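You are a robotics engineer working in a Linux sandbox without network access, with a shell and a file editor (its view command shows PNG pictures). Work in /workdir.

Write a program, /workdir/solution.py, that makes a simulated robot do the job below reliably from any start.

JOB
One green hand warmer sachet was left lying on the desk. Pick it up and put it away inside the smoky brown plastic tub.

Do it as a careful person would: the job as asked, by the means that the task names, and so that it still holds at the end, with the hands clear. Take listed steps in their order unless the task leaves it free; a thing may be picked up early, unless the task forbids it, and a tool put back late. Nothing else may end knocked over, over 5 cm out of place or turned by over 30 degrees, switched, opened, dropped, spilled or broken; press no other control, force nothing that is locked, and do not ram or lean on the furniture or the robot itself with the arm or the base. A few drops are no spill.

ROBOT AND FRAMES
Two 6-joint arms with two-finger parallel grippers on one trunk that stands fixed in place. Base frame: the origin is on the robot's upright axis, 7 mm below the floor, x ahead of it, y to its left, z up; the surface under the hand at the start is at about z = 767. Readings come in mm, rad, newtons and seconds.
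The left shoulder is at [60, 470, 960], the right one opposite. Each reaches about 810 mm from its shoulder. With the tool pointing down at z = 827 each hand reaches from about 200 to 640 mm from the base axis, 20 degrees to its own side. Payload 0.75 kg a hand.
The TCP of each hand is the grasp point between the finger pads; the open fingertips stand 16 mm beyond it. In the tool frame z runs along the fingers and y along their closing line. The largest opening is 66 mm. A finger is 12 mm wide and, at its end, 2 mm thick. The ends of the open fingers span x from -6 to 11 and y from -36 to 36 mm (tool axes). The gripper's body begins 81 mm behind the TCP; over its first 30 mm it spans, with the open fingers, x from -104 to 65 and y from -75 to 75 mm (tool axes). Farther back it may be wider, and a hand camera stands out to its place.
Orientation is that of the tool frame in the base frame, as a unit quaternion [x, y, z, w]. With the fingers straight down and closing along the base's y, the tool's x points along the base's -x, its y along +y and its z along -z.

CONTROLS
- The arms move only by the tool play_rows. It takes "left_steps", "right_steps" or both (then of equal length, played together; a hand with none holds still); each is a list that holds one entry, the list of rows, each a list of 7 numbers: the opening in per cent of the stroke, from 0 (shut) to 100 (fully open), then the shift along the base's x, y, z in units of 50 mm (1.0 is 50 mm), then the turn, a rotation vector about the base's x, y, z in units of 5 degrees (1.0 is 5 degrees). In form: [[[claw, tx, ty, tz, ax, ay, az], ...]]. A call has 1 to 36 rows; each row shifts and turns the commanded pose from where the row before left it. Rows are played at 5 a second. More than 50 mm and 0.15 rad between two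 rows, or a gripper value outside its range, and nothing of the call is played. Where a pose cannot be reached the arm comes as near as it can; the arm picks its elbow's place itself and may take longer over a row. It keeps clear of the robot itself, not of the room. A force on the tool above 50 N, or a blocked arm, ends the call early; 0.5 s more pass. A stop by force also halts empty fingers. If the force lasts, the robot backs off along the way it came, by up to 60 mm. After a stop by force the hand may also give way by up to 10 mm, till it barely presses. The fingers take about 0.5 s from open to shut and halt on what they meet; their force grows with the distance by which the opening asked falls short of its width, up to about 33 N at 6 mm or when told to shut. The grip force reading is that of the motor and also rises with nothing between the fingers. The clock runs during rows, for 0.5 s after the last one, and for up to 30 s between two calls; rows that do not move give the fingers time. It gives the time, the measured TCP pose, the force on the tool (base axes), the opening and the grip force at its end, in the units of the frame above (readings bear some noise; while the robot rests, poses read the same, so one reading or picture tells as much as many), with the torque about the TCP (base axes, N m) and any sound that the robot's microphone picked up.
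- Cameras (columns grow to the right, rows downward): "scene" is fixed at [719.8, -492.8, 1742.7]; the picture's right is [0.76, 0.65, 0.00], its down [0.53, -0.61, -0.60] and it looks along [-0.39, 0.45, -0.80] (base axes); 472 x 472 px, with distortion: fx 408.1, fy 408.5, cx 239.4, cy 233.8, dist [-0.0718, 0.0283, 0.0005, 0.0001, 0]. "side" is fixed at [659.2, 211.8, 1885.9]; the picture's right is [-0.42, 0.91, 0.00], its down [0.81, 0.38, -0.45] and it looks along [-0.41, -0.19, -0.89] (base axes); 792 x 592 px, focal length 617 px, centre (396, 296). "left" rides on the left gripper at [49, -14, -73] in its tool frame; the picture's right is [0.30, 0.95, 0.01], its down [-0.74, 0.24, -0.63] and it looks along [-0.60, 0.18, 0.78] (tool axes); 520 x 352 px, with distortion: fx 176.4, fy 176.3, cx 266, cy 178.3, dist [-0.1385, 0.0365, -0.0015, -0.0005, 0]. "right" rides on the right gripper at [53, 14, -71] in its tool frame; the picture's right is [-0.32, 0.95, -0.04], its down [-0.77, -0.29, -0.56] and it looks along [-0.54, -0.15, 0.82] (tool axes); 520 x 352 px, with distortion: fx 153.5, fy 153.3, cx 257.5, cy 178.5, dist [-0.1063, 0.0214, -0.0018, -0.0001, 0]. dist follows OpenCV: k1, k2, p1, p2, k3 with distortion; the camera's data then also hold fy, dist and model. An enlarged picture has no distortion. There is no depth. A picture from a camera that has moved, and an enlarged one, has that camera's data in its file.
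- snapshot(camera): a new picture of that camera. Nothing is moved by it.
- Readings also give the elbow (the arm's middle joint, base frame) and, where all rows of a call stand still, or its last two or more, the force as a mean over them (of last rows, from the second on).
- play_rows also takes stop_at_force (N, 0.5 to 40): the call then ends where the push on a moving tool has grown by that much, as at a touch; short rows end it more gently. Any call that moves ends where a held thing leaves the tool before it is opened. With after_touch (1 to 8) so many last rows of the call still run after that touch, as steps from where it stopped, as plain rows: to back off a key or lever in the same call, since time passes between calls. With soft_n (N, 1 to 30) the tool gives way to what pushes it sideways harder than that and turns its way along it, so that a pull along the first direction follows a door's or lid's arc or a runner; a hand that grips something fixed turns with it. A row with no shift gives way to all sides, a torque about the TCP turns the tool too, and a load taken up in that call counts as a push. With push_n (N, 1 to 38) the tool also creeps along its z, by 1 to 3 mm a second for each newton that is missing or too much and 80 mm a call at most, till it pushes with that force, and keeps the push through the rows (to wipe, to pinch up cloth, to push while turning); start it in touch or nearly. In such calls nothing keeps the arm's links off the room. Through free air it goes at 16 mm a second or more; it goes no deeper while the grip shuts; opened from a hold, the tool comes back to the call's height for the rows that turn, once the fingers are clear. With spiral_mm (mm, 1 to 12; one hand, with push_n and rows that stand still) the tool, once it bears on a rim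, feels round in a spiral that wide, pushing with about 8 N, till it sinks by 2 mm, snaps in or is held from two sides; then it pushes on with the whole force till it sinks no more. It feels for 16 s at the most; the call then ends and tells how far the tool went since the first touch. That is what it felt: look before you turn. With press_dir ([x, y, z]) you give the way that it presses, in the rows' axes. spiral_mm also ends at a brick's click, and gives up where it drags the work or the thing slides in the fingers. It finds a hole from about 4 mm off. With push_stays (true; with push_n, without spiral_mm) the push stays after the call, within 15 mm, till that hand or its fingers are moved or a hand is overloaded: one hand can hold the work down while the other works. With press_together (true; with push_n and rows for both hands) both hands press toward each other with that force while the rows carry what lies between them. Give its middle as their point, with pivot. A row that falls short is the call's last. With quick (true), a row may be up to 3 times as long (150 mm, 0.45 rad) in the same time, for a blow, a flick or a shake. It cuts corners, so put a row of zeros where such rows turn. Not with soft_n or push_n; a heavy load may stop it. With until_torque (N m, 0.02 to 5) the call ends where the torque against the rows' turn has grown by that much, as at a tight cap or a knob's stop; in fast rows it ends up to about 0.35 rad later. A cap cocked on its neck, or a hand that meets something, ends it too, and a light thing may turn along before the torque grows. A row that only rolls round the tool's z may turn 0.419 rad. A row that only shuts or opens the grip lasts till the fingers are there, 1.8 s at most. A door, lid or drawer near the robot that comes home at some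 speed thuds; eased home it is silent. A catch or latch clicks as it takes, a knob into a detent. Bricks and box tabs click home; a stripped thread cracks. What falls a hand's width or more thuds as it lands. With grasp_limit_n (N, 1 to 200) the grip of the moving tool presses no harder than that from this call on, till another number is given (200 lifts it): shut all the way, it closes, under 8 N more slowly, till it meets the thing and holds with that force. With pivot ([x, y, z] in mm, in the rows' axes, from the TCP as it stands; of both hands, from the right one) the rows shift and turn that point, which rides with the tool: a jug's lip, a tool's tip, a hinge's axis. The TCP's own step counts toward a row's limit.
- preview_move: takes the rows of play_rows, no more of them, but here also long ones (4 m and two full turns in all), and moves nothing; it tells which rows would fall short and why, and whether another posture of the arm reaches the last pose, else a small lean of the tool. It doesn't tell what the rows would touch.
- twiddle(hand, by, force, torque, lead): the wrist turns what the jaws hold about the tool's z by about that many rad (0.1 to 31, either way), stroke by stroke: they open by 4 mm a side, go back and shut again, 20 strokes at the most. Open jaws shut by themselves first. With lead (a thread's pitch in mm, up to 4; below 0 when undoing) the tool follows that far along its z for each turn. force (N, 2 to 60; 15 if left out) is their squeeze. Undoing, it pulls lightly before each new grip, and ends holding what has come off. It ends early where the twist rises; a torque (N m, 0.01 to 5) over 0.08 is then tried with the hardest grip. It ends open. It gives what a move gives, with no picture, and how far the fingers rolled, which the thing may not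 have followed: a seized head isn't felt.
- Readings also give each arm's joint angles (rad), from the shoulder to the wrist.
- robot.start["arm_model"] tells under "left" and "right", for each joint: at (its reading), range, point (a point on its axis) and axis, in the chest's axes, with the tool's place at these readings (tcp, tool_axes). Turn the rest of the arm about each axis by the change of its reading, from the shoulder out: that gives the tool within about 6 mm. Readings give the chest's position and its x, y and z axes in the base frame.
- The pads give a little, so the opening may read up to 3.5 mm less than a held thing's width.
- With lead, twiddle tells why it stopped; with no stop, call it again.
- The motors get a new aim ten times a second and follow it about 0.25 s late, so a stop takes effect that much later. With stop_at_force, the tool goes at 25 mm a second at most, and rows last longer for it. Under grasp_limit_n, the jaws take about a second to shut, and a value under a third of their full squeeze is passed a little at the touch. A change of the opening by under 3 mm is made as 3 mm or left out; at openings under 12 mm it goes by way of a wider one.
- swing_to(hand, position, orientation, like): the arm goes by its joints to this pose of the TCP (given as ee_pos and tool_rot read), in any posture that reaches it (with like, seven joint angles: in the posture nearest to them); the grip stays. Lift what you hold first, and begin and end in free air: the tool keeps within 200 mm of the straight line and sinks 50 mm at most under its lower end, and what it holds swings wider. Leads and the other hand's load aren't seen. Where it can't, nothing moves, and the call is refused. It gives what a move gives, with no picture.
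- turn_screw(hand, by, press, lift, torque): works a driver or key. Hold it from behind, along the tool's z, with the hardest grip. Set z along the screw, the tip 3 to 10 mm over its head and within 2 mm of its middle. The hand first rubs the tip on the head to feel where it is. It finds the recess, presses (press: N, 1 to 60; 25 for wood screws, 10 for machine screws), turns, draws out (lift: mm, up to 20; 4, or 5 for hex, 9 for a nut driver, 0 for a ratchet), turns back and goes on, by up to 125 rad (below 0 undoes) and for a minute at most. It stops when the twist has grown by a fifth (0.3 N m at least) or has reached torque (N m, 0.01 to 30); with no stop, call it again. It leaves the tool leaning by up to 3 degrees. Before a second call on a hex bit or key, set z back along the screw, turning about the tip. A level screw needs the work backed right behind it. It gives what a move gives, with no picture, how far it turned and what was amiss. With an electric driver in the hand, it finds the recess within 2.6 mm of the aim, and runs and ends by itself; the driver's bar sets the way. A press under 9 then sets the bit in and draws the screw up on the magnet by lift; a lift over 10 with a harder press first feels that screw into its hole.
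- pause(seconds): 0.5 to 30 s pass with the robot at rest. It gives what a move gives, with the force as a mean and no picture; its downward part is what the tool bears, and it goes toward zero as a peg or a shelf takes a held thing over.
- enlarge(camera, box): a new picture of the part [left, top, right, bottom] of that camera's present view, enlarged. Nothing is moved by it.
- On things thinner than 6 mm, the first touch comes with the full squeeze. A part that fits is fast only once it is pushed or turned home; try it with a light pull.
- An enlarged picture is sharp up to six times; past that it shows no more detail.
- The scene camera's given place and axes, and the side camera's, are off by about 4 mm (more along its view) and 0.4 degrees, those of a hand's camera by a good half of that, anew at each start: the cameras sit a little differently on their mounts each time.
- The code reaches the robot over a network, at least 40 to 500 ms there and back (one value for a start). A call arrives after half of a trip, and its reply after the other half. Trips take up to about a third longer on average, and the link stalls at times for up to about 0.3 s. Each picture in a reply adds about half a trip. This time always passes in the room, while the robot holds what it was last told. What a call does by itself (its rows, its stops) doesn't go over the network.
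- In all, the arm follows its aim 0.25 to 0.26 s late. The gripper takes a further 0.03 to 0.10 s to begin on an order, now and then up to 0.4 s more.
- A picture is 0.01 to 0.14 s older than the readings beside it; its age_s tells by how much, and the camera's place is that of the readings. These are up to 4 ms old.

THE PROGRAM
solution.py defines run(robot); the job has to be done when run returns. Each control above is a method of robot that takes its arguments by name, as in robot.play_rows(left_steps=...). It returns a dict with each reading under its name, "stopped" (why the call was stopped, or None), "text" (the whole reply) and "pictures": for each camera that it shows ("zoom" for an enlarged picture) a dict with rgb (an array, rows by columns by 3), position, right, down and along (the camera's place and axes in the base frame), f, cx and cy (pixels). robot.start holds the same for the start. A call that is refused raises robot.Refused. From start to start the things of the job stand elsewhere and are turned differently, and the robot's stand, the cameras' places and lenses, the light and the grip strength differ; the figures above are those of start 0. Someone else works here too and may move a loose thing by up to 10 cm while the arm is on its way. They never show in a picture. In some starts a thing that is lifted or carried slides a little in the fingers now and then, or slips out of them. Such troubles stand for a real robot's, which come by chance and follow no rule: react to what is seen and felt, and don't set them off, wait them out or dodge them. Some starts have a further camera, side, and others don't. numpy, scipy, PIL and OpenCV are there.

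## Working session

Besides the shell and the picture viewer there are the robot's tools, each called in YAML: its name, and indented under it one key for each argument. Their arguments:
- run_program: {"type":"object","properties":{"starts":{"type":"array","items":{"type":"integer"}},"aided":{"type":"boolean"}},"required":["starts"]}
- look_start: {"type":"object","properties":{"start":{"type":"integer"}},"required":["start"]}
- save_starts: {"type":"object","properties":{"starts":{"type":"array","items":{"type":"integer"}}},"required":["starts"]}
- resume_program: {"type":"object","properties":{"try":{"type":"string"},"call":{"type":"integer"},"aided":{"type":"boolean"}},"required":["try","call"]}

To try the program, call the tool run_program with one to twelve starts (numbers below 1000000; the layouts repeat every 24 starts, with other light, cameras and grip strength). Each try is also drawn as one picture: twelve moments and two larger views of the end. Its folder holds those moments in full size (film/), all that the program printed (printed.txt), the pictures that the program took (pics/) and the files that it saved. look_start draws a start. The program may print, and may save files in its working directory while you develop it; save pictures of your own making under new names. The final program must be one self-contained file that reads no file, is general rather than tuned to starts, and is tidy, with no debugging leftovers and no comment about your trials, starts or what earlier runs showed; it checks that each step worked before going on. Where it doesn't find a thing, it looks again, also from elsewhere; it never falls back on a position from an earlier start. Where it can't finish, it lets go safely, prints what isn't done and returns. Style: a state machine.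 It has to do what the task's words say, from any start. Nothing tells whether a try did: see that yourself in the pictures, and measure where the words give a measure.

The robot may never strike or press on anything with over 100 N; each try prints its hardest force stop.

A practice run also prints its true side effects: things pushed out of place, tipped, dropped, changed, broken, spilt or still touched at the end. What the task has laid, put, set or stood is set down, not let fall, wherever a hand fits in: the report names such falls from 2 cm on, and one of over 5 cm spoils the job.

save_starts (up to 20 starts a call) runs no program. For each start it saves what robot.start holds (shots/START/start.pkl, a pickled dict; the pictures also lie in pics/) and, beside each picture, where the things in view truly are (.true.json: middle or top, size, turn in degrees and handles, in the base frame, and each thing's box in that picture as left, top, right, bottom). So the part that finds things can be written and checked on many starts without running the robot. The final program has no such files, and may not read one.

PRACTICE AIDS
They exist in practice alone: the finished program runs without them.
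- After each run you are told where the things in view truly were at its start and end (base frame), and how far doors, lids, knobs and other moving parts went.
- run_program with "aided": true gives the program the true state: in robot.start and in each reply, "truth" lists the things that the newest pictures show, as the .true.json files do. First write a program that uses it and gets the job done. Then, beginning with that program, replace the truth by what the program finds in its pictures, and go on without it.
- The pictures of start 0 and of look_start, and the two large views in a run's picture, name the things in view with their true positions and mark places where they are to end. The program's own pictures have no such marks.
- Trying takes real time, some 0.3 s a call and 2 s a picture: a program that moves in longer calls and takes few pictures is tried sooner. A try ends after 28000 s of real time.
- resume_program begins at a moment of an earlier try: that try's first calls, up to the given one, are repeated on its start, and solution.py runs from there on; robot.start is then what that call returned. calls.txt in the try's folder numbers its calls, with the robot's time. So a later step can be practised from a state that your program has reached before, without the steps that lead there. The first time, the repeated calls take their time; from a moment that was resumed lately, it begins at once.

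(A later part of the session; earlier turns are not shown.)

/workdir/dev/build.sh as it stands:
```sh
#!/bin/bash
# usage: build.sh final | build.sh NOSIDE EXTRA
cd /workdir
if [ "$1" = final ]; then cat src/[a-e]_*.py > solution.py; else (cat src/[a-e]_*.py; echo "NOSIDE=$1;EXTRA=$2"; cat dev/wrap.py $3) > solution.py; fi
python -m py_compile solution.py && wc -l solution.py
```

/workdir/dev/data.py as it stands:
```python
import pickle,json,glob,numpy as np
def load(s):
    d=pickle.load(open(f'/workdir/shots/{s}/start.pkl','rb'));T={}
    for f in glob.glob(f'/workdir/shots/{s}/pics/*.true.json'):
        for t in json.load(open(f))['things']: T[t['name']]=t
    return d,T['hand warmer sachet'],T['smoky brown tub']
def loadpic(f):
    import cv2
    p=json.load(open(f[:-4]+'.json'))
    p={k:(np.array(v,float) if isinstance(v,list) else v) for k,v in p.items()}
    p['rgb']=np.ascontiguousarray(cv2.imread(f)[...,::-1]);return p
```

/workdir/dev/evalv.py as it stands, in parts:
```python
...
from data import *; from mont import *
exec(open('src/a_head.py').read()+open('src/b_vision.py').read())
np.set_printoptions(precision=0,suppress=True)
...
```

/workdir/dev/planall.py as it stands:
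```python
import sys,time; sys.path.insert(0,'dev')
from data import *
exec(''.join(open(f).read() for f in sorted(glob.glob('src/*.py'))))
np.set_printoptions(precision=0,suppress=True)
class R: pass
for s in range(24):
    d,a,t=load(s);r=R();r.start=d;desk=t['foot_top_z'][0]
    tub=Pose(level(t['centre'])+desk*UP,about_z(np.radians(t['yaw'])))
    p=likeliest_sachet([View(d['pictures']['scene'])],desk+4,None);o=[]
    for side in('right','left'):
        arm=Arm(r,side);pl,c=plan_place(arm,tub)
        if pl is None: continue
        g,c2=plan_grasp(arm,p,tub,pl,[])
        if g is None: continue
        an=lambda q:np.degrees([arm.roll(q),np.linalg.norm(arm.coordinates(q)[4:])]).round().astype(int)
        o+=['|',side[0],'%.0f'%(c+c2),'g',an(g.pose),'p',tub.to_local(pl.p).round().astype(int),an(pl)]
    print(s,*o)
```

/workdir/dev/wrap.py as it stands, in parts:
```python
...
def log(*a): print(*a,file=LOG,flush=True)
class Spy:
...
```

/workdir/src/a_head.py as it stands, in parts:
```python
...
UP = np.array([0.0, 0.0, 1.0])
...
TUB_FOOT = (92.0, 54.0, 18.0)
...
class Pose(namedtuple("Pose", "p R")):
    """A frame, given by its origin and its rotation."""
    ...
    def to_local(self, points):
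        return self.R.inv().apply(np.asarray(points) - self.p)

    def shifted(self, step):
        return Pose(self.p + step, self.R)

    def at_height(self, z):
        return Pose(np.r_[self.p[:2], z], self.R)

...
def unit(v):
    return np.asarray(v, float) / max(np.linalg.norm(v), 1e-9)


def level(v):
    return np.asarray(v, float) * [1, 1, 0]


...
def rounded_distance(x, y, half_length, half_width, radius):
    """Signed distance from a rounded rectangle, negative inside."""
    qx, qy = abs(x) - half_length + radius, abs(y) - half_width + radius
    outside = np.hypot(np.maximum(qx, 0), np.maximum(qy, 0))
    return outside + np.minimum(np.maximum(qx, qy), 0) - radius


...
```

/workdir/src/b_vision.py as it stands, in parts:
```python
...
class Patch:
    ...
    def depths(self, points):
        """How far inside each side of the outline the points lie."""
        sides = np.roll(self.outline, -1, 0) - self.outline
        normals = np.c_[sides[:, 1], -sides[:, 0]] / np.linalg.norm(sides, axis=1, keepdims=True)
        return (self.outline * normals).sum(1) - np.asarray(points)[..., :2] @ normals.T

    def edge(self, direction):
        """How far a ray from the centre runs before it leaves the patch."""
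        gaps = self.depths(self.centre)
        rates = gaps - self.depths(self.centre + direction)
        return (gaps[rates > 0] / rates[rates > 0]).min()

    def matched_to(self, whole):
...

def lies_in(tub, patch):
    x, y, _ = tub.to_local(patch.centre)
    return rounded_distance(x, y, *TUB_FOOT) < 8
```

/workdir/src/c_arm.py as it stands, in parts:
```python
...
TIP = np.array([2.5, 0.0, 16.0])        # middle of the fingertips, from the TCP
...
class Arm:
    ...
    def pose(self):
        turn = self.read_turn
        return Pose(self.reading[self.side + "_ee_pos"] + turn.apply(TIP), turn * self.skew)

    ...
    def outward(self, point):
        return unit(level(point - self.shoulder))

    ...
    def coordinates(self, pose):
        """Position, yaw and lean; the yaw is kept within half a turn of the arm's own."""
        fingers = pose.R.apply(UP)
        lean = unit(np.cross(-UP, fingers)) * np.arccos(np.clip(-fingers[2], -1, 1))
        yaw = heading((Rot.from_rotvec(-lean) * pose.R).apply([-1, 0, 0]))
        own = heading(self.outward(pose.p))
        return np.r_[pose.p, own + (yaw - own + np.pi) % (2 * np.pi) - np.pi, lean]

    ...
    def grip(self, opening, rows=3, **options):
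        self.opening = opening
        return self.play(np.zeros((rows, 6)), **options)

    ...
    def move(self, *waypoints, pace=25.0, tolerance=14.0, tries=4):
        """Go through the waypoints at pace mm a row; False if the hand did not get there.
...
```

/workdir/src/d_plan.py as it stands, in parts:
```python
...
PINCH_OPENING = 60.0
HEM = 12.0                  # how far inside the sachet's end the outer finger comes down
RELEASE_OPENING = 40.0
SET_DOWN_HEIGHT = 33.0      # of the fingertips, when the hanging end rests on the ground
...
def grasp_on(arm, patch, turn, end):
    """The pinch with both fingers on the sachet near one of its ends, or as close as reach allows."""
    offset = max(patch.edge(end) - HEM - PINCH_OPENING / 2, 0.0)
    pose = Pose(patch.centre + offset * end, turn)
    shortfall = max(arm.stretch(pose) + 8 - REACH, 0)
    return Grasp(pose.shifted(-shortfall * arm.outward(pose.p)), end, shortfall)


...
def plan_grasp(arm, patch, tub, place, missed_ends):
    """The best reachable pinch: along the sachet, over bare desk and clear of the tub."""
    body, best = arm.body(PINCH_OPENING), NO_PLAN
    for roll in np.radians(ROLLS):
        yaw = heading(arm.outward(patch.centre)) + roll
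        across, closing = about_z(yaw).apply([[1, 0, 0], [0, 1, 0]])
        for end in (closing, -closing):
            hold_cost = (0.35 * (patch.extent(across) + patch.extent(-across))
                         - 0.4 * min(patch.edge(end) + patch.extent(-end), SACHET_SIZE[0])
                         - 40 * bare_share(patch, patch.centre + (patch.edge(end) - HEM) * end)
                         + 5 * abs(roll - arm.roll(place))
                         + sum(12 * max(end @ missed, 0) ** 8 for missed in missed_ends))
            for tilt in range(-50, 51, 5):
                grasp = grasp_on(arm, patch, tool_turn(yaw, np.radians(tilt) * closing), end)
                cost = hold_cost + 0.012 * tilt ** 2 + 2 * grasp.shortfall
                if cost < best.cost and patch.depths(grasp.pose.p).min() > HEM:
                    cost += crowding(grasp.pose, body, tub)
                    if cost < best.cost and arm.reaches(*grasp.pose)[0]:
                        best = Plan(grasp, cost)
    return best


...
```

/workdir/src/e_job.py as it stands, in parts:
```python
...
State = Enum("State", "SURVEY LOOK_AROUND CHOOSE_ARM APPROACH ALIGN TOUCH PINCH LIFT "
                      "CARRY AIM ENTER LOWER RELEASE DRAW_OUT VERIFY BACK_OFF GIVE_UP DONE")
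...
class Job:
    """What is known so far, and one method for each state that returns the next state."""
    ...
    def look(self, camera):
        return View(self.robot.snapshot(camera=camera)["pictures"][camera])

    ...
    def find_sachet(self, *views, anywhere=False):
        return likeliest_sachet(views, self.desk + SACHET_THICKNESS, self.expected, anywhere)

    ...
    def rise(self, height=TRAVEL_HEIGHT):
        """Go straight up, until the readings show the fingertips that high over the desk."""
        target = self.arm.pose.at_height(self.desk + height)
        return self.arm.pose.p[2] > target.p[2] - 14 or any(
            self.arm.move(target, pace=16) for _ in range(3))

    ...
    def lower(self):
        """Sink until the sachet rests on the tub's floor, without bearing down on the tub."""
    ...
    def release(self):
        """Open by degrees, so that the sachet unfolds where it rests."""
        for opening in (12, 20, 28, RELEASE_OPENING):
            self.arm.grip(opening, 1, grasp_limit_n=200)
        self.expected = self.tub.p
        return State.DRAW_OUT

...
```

View /workdir/dev/m.png

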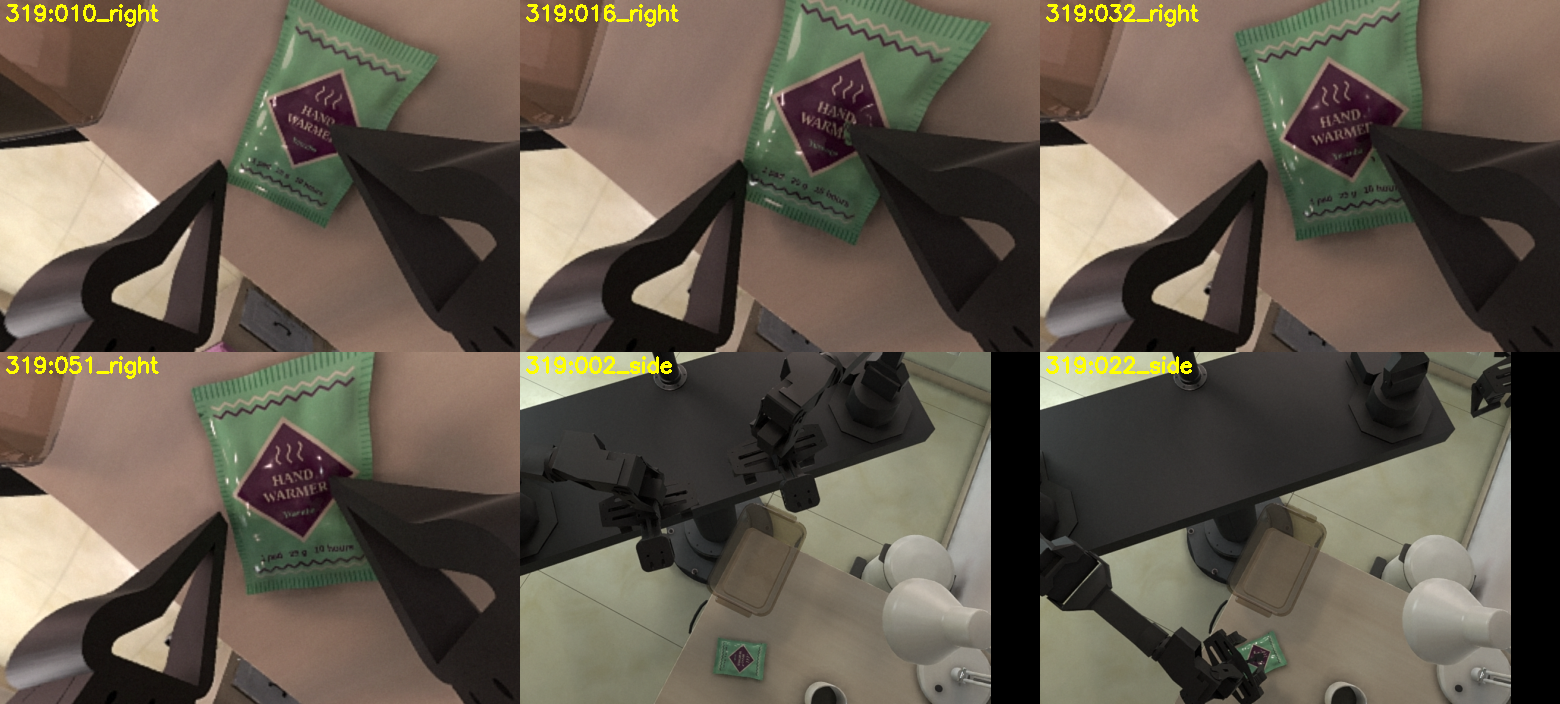

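```bash
cd /workdir; cat dev/holds.py; ls runs | sed 's/_start.*//' | sort | uniq -c | tr '\n' ' '; python dev/holds.py 'runs/0[12]*' | cut -c1-100 | tail -75; python dev/holds.py 'runs/030*'
```

```text
import re,glob,sys,numpy as np
pat=re.compile(r'^\s+(\d+) ([rl]) ([\d.]+) \[(.*?)\] -> \[(.*?)\] F \[(.*?)\] w (\S+) (\S+) (.*?)S (\[.*?\]|None)')
for f in sorted(sum((glob.glob(g+'/log.txt') for g in sys.argv[1:]),[])):
    st=None;R=[]
    for l in open(f):
        if re.match(r'^[A-Z_]+$',l.strip()): st=l.strip()
        m=pat.match(l)
        if m: R.append((st,float(m[3]),np.array(eval('['+m[5]+']')),float(m[7]),float(m[8]),'left the' in m[9],np.array(eval(m[10]) or [0,0,0])))
    P=[r for r in R if r[0]=='PINCH'];H=[r for r in R if r[0] in('LIFT','CARRY','AIM','ENTER','LOWER')];E=[r for r in R if r[0]=='RELEASE']
    if not(P and H): continue
    print(f.split('/')[1].replace('start',''),' '.join('%.1f%s'%(r[3],'!'*r[5]) for r in P),'| %ds w %.1f>%.1f f %.0f hang %d>%d'%(H[-1][1]-P[-1][1],H[0][3],H[-1][3],np.median([r[4] for r in H]),np.linalg.norm(H[1][2]-H[1][6]),np.linalg.norm(H[-3][2]-H[-3][6])))
      1 003       6 004       1 005       1 006       8 007       5 008      12 009       4 010      12 011       8 012       1 013      12 014      10 015       1 016       4 017      10 018       6 019       1 020       1 021       8 022       1 023       1 024       8 025       1 026       1 027       1 028       1 029      12 030       6 031       1 032       1 033       1 034       1 035       1 036       1 037       1 038       1 039       1 040       1 041       1 042       1 043       6 044 010_0 12.1! 3.4 | 53s w 1.9>1.9 f 7 hang 37>43
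010_1 12.2 1.8 | 29s w 1.8>1.6 f 7 hang 26>25
010_21 11.3! 1.6 | 63s w 3.9>0.0 f 6 hang 33>44
010_22 11.7! 2.7 | 26s w 1.8>1.8 f 7 hang 21>21
012_0 11.5 5.9 6.5 | 19s w 1.9>1.9 f 8 hang 31>33
012_1 11.0! 1.8 | 19s w 1.6>1.8 f 12 hang 24>30
012_14 12.3 3.4 | 17s w 1.7>1.7 f 7 hang 26>25
012_20 10.8! 2.9 | 18s w 2.2>2.2 f 5 hang 40>48
012_21 12.1! 4.3 | 37s w 2.0>2.0 f 4 hang 23>26
012_22 11.4! 3.9 | 20s w 2.1>1.8 f 4 hang 34>34
012_7 12.0 2.2 | 21s w 3.8>2.0 f 5 hang 15>19
012_9 10.8 2.9 | 24s w 1.9>1.2 f 5 hang 28>38
014_100 9.8! 2.4 | 26s w 2.1>1.4 f 4 hang 30>30
014_101 10.4 1.4 | 26s w 1.4>1.1 f 14 hang 23>24
014_102 10.4! 0.0 12.0 2.4 | 18s w 1.6>1.6 f 6 hang 25>25
014_104 11.8! 8.6 8.6 | 20s w 8.4>1.9 f 6 hang 18>20
014_105 11.8! 8.6 8.5 | 28s w 1.9>1.9 f 7 hang 29>28
014_106 11.2! 1.8 | 47s w 1.8>1.8 f 15 hang 28>29
014_107 10.0! 6.5 1.8 | 20s w 2.0>1.2 f 7 hang 28>37
014_108 11.5! 1.8 | 23s w 1.0>1.8 f 8 hang 21>25
014_110 11.7 1.8 | 23s w 1.7>1.7 f 7 hang 24>23
014_116 11.2! 2.0 | 20s w 1.5>2.0 f 5 hang 33>43
014_98 11.6! 1.9 | 21s w 2.1>1.9 f 6 hang 30>33
014_99 12.0! 7.3 4.3 | 25s w 2.2>1.8 f 5 hang 27>31
015_121 10.6! 7.8 7.4 | 18s w 3.4>2.0 f 5 hang 29>27
015_130 9.4 4.7 | 22s w 2.0>1.6 f 8 hang 24>25
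015_133 9.9! 3.4 | 22s w 1.9>1.9 f 6 hang 23>27
015_135 12.7! 1.7 | 19s w 1.7>2.2 f 4 hang 27>30
015_136 10.6 10.3 | 20s w 2.1>1.6 f 6 hang 29>33
015_137 11.7! 3.6 | 19s w 3.1>3.1 f 6 hang 30>28
015_138 11.7! 6.4 6.2 | 22s w 2.0>2.0 f 6 hang 31>26
015_139 10.9! 7.6 7.8 | 22s w 2.0>2.0 f 6 hang 31>26
015_140 11.2! 1.8 12.4 1.8 | 20s w 1.8>6.2 f 8 hang 30>29
015_143 11.4! 1.9 | 25s w 1.5>1.9 f 5 hang 33>31
017_146 11.2! 11.2 | 22s w 17.5>10.9 f 4 hang 30>34
017_160 12.7! 2.6 | 27s w 2.1>2.0 f 6 hang 19>26
017_165 12.0 2.2 | 24s w 2.0>2.0 f 6 hang 21>30
017_167 11.4! 2.1 | 29s w 1.7>1.5 f 7 hang 31>30
018_125 10.6! 2.3 | 30s w 1.7>1.7 f 6 hang 34>39
018_127 11.7! 8.2 9.8 | 28s w 6.4>3.4 f 4 hang 28>29
018_128 12.8 2.0 | 24s w 2.0>2.0 f 5 hang 29>28
018_129 12.0! 12.0 | 20s w 11.7>2.3 f 4 hang 31>31
018_134 12.2 1.9 | 23s w 1.9>1.8 f 7 hang 32>31
018_140 9.6 1.8 | 22s w 1.8>1.8 f 6 hang 28>29
018_142 12.8! 2.0 | 24s w 2.0>2.0 f 6 hang 35>32
018_145 9.7! 1.4 | 28s w 1.4>1.4 f 16 hang 24>26
018_153 10.7! 8.9 8.1 7.4 | 29s w 7.0>1.9 f 4 hang 15>15
018_164 11.3 2.1 | 22s w 3.2>1.4 f 5 hang 21>29
019_168 12.9 7.0 6.3 6.3 | 42s w 2.1>0.0 f 5 hang 36>38
019_173 11.0! 3.8 | 20s w 2.0>2.0 f 5 hang 32>35
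019_178 9.6 1.7 | 18s w 1.7>1.7 f 8 hang 25>16
019_187 10.0! 12.2 | 20s w 11.2>11.2 f 5 hang 19>19
019_189 12.3 3.2 | 18s w 1.7>1.3 f 5 hang 31>33
030_312 11.6 1.7 | 16s w 1.4>1.7 f 5 hang 19>21
030_313 10.6 1.9 | 25s w 1.8>1.2 f 14 hang 26>26
030_314 12.0! 4.4 | 21s w 2.0>2.0 f 5 hang 29>35
030_315 10.6 1.8 | 25s w 1.9>1.8 f 9 hang 26>29
030_316 12.2! 6.7 6.7 | 23s w 0.7>1.8 f 7 hang 30>36
030_317 10.5! 5.2 2.1 | 21s w 1.8>1.8 f 6 hang 28>30
030_318 11.5! 1.9 | 22s w 1.9>1.9 f 6 hang 27>30
030_319 11.5 1.8 | 18s w 1.8>1.8 f 7 hang 16>18
030_320 12.1 2.4 | 25s w 2.2>1.8 f 6 hang 35>37
030_321 12.3 12.3 | 23s w 1.8>2.0 f 11 hang 19>17
030_322 10.6 1.8 | 22s w 1.8>0.0 f 6 hang 41>53
030_323 9.3! 1.6 | 13s w 1.6>0.0 f 12 hang 42>42
```

```bash
cd /workdir; python - <<'E'
import re
p='src/b_vision.py';s=open(p).read()
s=s.replace('''    def edge(self, direction):
        """How far a ray from the centre runs before it leaves the patch."""
        gaps = self.depths(self.centre)
        rates = gaps - self.depths(self.centre + direction)
        return (gaps[rates > 0] / rates[rates > 0]).min()
''','''    def edge(self, direction, inset=0.0):
        """How far a ray from the centre runs before it comes within inset of the outline."""
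        gaps = self.depths(self.centre)
        rates = gaps - self.depths(self.centre + direction)
        return ((gaps - inset)[rates > 0] / rates[rates > 0]).min()
''')
open(p,'w').write(s)
p='src/d_plan.py';s=open(p).read()
s=s.replace('patch.edge(end) - HEM - PINCH_OPENING / 2','patch.edge(end, HEM) - PINCH_OPENING / 2').replace('(patch.edge(end) - HEM) * end','patch.edge(end, HEM) * end')
open(p,'w').write(s)
p='dev/planall.py';s=open(p).read()
s=s.replace('desk+4,None)','desk+4,None,True)').replace('class R: pass','class R: pass\nif len(sys.argv)>1: exec(sys.argv[1])')
open(p,'w').write(s)
E
(python dev/planall.py > /tmp/p40.txt &  python dev/planall.py RELEASE_OPENING=60. > /tmp/p60.txt; wait); cat /tmp/p40.txt; echo; diff /tmp/p40.txt /tmp/p60.txt | grep '^>'; nproc
```

```text
0 | r -44 g [-111    0] p [ 0  6 33] [-109    4]
1 | r 18 g [162  20] p [-30  -6  59] [160  26]
2 | r -11 g [-39  15] p [-24   6  33] [-109   28]
3 | r -42 g [-80  15] p [ 0  0 33] [-30   0]
4 | r -38 g [-111   10] p [ 0  0 33] [-20   0]
5 | r -36 g [-22  15] p [ 0  6 33] [-99   4]
6 | r -40 g [-51   0] p [ 0 -6 33] [-99   8]
7 | r -1 g [60 30] p [ 0  6 33] [160   4]
8 | r -27 g [-111   15] p [ 6 -6 33] [-109   12]
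9 | r 37 g [39 35] p [30  6 59] [160  26] | l -0 g [-18  40] p [ 0  6 33] [0 0]
10 | r -19 g [-29   0] p [-30   6  33] [-99  28]
11 | r -23 g [-100    5] p [18  0 33] [-109   24]
12 | r -43 g [-33   0] p [ 0  0 33] [60  0]
13 | r -41 g [51  0] p [ 0  0 33] [-30   0]
14 | r 4 g [161  15] p [30  6 54] [160  22]
15 | r -33 g [-49   5] p [ 0  6 33] [-20   0]
16 | r -5 g [ 2 30] p [ 30 -12  33] [-79  28]
17 | r -26 g [-111   25] p [ 6  0 33] [-110   12]
18 | r -39 g [-80   5] p [-24  12  33] [-89  20]
19 | r -25 g [-109   15] p [-18   0  33] [-90  20]
20 | r 8 g [-121   15] p [-30  12  39] [-108   32] | l 19 g [ 8 30] p [ 0  0 33] [20  0]
21 | r -25 g [-149   25] p [18 -6 33] [-109   20] | l 168 g [ 0 50] p [ 0  0 33] [20  0]
22 | r 21 g [40 35] p [ 0 -6 33] [160  16]
23 | r 4 g [-49  35] p [24  0 33] [-90  24]

> 1 | r 24 g [162  20] p [-18   0  59] [160  30]
> 4 | r -36 g [-111   10] p [ 0  6 33] [0 0]
> 9 | r 43 g [39 35] p [ 36 -12  62] [158  24] | l -0 g [-18  40] p [ 0  6 33] [0 0]
> 13 | r -42 g [51  0] p [ 0 -6 33] [-10   0]
> 14 | r 9 g [161  15] p [30  0 57] [160  20]
> 15 | r -32 g [-49   5] p [ 6 -6 33] [-21  11]
2
```

```bash
cd /workdir; for s in 313 314 322; do echo == $s; sed -n '/^ENTER/,/^VERIFY/p' runs/030_start$s/log.txt | grep -v moved | sed 's/ F \[[^]]*\]//; s/ T \[.*//' | dev/sq 150 | head -32; done; python - <<'E'
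import sys; sys.path.insert(0,'/workdir/dev')
from data import *
for s in (1,14,9,20,22):
    d,a,t=load(s);print(s,t['centre'],t['yaw'],a['centre'])
E
```

```text
== 313
ENTER
 SIGHT 41 True 0.38 [-3.7 -0. -0.9] yaw 1.5 skew [0.2 0.2 0. ] abs [502.2 91.8 767.4]
 44 r 71.5 [-2. 1.5 -34.3] -> [472.9 63.9 875.2] w 1.4 13.3 S [489 63 857]
 place [-30. -6. 60.1] [210.9 16.5 -21.3 0. ] desk 766 tubz 767
 tail [-15.1 -14.1 35.9 21.9] lowest 60.27896107301149
LOWER
 47 r 74.1 [1.1 0.4 -34.1] -> [473.2 64.5 843] w 1.2 12.1 S [488 62 825]
 AT [-30.6 -5.4 62. ] over desk 64
 tail [-13.6 -11.6 34.4 18.4] lowest 29.278961073011487
RELEASE
 48 r 77.1 [0. 0. 0.] -> [471.7 62.8 830.8] w 12.1 0.2 S [486 63 810]
 49 r 78.4 [0. 0. 0.] -> [472.1 62.4 830.2] w 20.2 0.3 S [486 65 808]
 50 r 79.8 [0. 0. 0.] -> [472.6 62.9 830.4] w 28.1 0.5 S [485 67 807]
 51 r 81.3 [0. 0. 0.] -> [473.4 63.1 830.3] w 40.1 0.4 S [484 71 804]
DRAW_OUT
 52 r 83 [-0.3 -0.4 60.4] -> [473.4 62.3 871.9] w 40.1 0.1 S [495 92 774]
 53 r 84.1 [-0.3 0.4 18.8] -> [474.2 62.4 891.4] w 40.1 0.2 S [495 92 774]
 55 r 85.5 [0. 0. 0.] -> [474.3 62.3 891.5] w 14.2 0 S [495 92 774]
 shift 0.00
 57 r 88.1 [-1.1 -1.4 95.9] -> [476.5 64.5 985.6] w 40.1 0.1 S [495 92 774]
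VERIFY
== 314
ENTER
 SIGHT 39 True 0.26 [0.6 -1.4 -1.5] yaw 0.4 skew [0.2 -0.5 0. ] abs [399.7 112.4 749.2]
 42 r 54.9 [-4.6 -2.7 -56.3] -> [420.1 120.5 853.3] w 2 5.3 S [413 141 825]
 place [30. -6. 33.] [-43.6 25.2 -16.2 0. ] desk 753 tubz 749
 tail [30.6 38.6 -0.4 -1.4] lowest 48.33194326854368
LOWER
 45 r 57.6 [3.3 0.4 -57.1] -> [423.6 122.3 803.7] w 2 5.7 S [419 147 782]
 46 r 58.3 [-0.2 -1.4 -7.5] -> [423.6 122.2 803.4] w 2 5.4 S [418 147 782]
 AT [31.2 -5.1 40.4] over desk 37
 tail [25.5 25.5 -7.5 20.5] lowest 11.331943268543682
RELEASE
 47 r 59.9 [0. 0. 0.] -> [423.6 123.3 805] w 12.4 0.2 S [419 149 783]
 48 r 61.5 [0. 0. 0.] -> [423.2 123.5 803.4] w 20.4 0.4 S [420 150 783]
 49 r 63 [0. 0. 0.] -> [423.7 124.1 805.8] w 28.4 0.1 S [421 151 786]
 50 r 64.8 [0. 0. 0.] -> [423.7 124.3 806.5] w 40.4 0 S [421 146 789]
DRAW_OUT
 51 r 66.2 [-0.1 -0.2 39.3] -> [419.7 116 807.6] w 40.4 0.3 S [413 142 786]
 52 r 67.4 [3.9 8.1 38.2] -> [425.5 124.4 841.4] w 40.4 0 S [409 139 766]
 54 r 68.9 [0. 0. 0.] -> [425.5 124.9 844.4] w 14.4 0.1 S [409 139 766]
 shift 0.02
 56 r 71.7 [-1.1 -1.8 130.3] -> [428.3 129 976] w 40.4 0 S [409 139 766]
VERIFY
== 322
ENTER
 SIGHT 28 True 0.32 [-1.1 -3.4 0.8] yaw -0.1 skew [0.2 -0.2 -0. ] abs [445. 78.1 753.7]
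 31 r 54.6 [0.2 -0.2 -49. ] -> [470.4 81.2 852.1] w 0 0.1 stopped in row 6 (hand): the held thing left the tool; the commanded pose is now the S [462 
 FAIL the sachet slipped out of the fingers
 place [30. -6. 33.] [-48.4 22.7 -17.1 0. ] desk 753 tubz 754
 tail [73.4 75.4 72.4 71.4] lowest 9.659766371907835
BACK_OFF
 32 r 56.2 [0. 0. 0.] -> [470.8 81 852] w 40 0 S [462 84 764]
 33 r 58.9 [-1.2 -1.6 123.6] -> [472.5 83.2 955.1] w 40 0 S [462 84 764]
 34 r 60.3 [-2.9 -3.8 20.5] -> [469.8 79.9 977.1] w 40 0.1 S [462 84 764]
 35 r 66.1 [-187.5 -549.7 168.8] -> [285.4 -468.1 1175.6] w 40 0.1 S [462 84 764]
SURVEY
 sachet 37 [464.1 91.9 757.3] share 0.99 tips [-541.5 -489. ]
 tub [442.1 70.8 753.3] 40 0.65
 tub [447. 78.9 753.3] 41 0.71
CHOOSE_ARM
VERIFY
1 [495.0, 87.0, 824.0] 33.0 [606.0, -99.0, 767.0]
14 [517.0, 51.0, 825.0] -141.0 [610.0, -140.0, 767.0]
9 [401.0, 149.0, 819.0] -141.0 [579.0, -36.0, 761.0]
20 [397.0, 122.0, 826.0] -135.0 [524.0, -55.0, 769.0]
22 [478.0, 21.0, 830.0] 125.0 [634.0, -131.0, 772.0]
```

```bash
cd /workdir; sed -n '/^PINCH/,$p' runs/030_start323/log.txt | sed 's/ F \[[^]]*\]//' | dev/sq 200 | head -32; ls runs/030_start323/pics | grep png | tail -32 | head -12
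```

```text
PINCH
 27 r 44 [0. 0. 0.] -> [532.7 -119.3 781.9] w 9.3 0.7 stopped in row 1 (hand): the held thing left the tool; the commanded pose is now the S [549 -101 769] T [415 89 825]
 28 r 46.7 [0. 0. 0.] -> [537.5 -115 781] w 1.6 6.3 S [556 -96 769] T [415 89 825]
LIFT
 29 r 50.5 [-2.7 -2. 205.7] -> [533.6 -119.5 951.7] w 1.6 7.6 S [548 -108 914] T [415 89 825]
 30 r 52 [1.2 2.5 35. ] -> [536.9 -116.7 982.7] w 1.6 6.3 S [553 -105 945] T [415 89 825]
CARRY
 moved False 0.35/0.19[0 0] 0.64/0.37[0 0]
 33 r 57.4 [-107.9 203.2 1.2] -> [428.1 87.3 1008.4] w 0.6 22 S [436 122 978] T [415 89 825]
 34 r 59.9 [0.9 -0.8 -24.5] -> [428.1 86.5 986.5] w 0 16.6 stopped in row 2 (hand): the held thing left the tool; the commanded pose is now the S [460 125 801] T [415 89 825]
 FAIL the sachet slipped out of the fingers
 place [18. 0. 31.7] [-52.7 20.2 -13. 0. ] desk 761 tubz 761
BACK_OFF
 35 r 62.2 [0. 0. 0.] -> [427.9 85.8 987.6] w 40 0.1 S [460 125 801] T [415 89 825]
 36 r 67.7 [-145.4 -555.8 158.4] -> [285 -466.2 1154.6] w 40 0 S [460 125 801] T [415 89 825]
SURVEY
 sachet 38 [435.4 176.9 765.3] share 0.84 tips [-632. -574.9]
 tub [413.4 101.6 761.3] 33 0.53
 tub [417.2 86.5 761.3] 33 0.62
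CHOOSE_ARM
 FAIL neither arm can get at both sachet and tub
LOOK_AROUND
SURVEY
 sachet 40 [436.2 176.2 765.3] share 0.86 tips [-632. -574.9]
 tub [410.5 100.2 761.3] 31 0.54
 tub [417. 86.3 761.3] 32 0.63
CHOOSE_ARM
 FAIL neither arm can get at both sachet and tub
LOOK_AROUND
 41 r 80.4 [20.9 289.2 -8.6] -> [302.9 -182.8 1146.6] w 40 0.1 S [460 125 801] T [415 89 825]
 42 l 83.9 [21.9 -294.1 0.6] -> [306.4 177.1 1145.7] w 66 0.1 S [460 125 801] T [415 89 825]
SURVEY
000_side.png
001_scene.png
002_side.png
006_right.png
008_scene.png
009_side.png
011_right.png
012_scene.png
013_side.png
020_right.png
021_scene.png
022_side.png
```

```bash
cd /workdir; python - <<'E'
p='src/b_vision.py';s=open(p).read()
s=s.replace('''def lies_in(tub, patch):
    x, y, _ = tub.to_local(patch.centre)
    return rounded_distance(x, y, *TUB_FOOT) < 8
''','''def lies_in(tub, patch):
    """Whether the patch lies on the tub's floor or leans on the inside of a wall."""
    ray = patch.view.eye - patch.centre
    x, y, _ = tub.to_local(patch.centre + np.outer([0, 20, 40], ray / ray[2])).T
    return rounded_distance(x, y, *TUB_FOOT).min() < 8
''')
open(p,'w').write(s)
p='src/d_plan.py';s=open(p).read()
s=s.replace('RELEASE_OPENING = 40.0','RELEASE_OPENING = 60.0');open(p,'w').write(s)
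p='src/e_job.py';s=open(p).read()
s=s.replace('(12, 20, 28, RELEASE_OPENING)','(12, 22, 34, 46, RELEASE_OPENING)');open(p,'w').write(s)
E
cat runs/044*/printed.txt | cut -c1-100 | grep -v '^sur'; wc -l runs/044*/res.txt; ls -la --time-style=full-iso runs/043*/printed.txt runs/044*/printed.txt | awk '{print $7,$9}'
cat > dev/exp17.py <<'E'
def fold(robot,arm):
    t=robot.T['hand warmer sachet'];q=arm.pose.to_local(t['centre'])
    return np.linalg.norm(q+TIP),q
def run(robot):
    global PINCH_OPENING,HEM,PRESS
    robot=Spy(robot);job=Job(robot);T=lambda:robot.T['hand warmer sachet'];S=lambda:np.array(T()['centre'],float)
    Job.tub_moved=lambda *a:False
    home=None;names=list(VAR);k0=int(S()[0])%len(names);st=State.SURVEY;out=open('res.txt','w')
    for it,name in enumerate((names[k0:]+names[:k0])*REPS):
        V=VAR[name];PINCH_OPENING=V.get('op',60.);HEM=V.get('hem',12.);PRESS=dict(PRESS,push_n=7)
        for n in range(30):
            job.visits[st]+=1
            st=getattr(job,st.name.lower())()
            if st in(State.PINCH,State.GIVE_UP,State.LOOK_AROUND):break
        if st is not State.PINCH: print('no pinch',it,*PATH[-5:]);return
        arm=job.arm;share=job.sachet.share
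        if home is None: home=S()+(15 if S()[0]<560 else 0)*unit(level(np.array([800,0,0])-S()))
        PRESS=dict(PRESS,push_n=V.get('push',7));log('VARIANT',name)
        V.get('do',Job.pinch)(job)
        w=arm.width;f0=arm.reading[arm.side+'_gripper_force'];job.rise(110);h,q=fold(robot,arm);h2=0;f1=arm.reading[arm.side+'_gripper_force']
        arm.look()
        if S()[2]>job.desk+30:
            top=arm.pose
            for k in range(4):
                arm.move(Pose(top.p+(1-k%2)*90*UP,Rot.from_rotvec((1-k%2)*.4*np.cross(arm.outward(top.p),UP))*top.R),pace=16);robot.pause(seconds=2.5)
            arm.grip(arm.opening,1)
            h2=fold(robot,arm)[0]
        print(name,it,'t%.0f sh %.2f w %.1f>%.1f f %.1f>%.1f>%.1f hang %d %d'%(np.degrees(np.linalg.norm(arm.coordinates(job.grasp.pose)[4:])),share,w,arm.width,f0,f1,arm.reading[arm.side+'_gripper_force'],h,h2),file=out,flush=True)
        if S()[2]>job.desk+30:
            g=arm.pose.shifted(level(home-S()))
            arm.move(g.at_height(job.desk+80),g.at_height(job.desk+33),pace=14,tolerance=8)
        for o in(12,22,34,46,60): arm.grip(o,1,grasp_limit_n=200)
        job.rise(130)
        if S()[2]>job.desk+35:
            print('SNAG',name,file=out,flush=True);arm.grip(0,5);arm.grip(66,2)
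        job.expected=S();job.sachet=job.find_sachet(arm.look()) or job.sachet;st=State.APPROACH

def gap(g,lim):
    def f(job):
        job.arm.grip(12,2,grasp_limit_n=200,**PRESS);job.arm.grip(g,3,grasp_limit_n=lim,**PRESS)
    return f
def direct(g):
    def f(job): job.arm.grip(g,3,grasp_limit_n=200,**PRESS);job.arm.grip(g,1,**PRESS)
    return f
E
cat > dev/v1.py <<'E'
VAR=dict(cur=dict(),g8=dict(do=gap(8,200)),g8w=dict(op=66.,do=gap(8,200)))
REPS=4
E
dev/build.sh 0 0 "dev/exp17.py dev/v1.py"
```

```text
no pinch ali ! bac sur !
no pinch ali tou ali tou ali
no pinch ali ! bac sur !
  11 runs/044_start125/res.txt
  12 runs/044_start312/res.txt
  13 runs/044_start315/res.txt
  10 runs/044_start319/res.txt
   7 runs/044_start322/res.txt
  12 runs/044_start323/res.txt
  65 total
04:12:19.410587485 runs/043_start316/printed.txt
04:36:46.398649360 runs/044_start125/printed.txt
04:13:24.367534167 runs/044_start312/printed.txt
04:13:53.482591453 runs/044_start315/printed.txt
04:38:16.750653171 runs/044_start319/printed.txt
04:27:19.470625448 runs/044_start322/printed.txt
04:13:22.004405417 runs/044_start323/printed.txt
1069 solution.py
```

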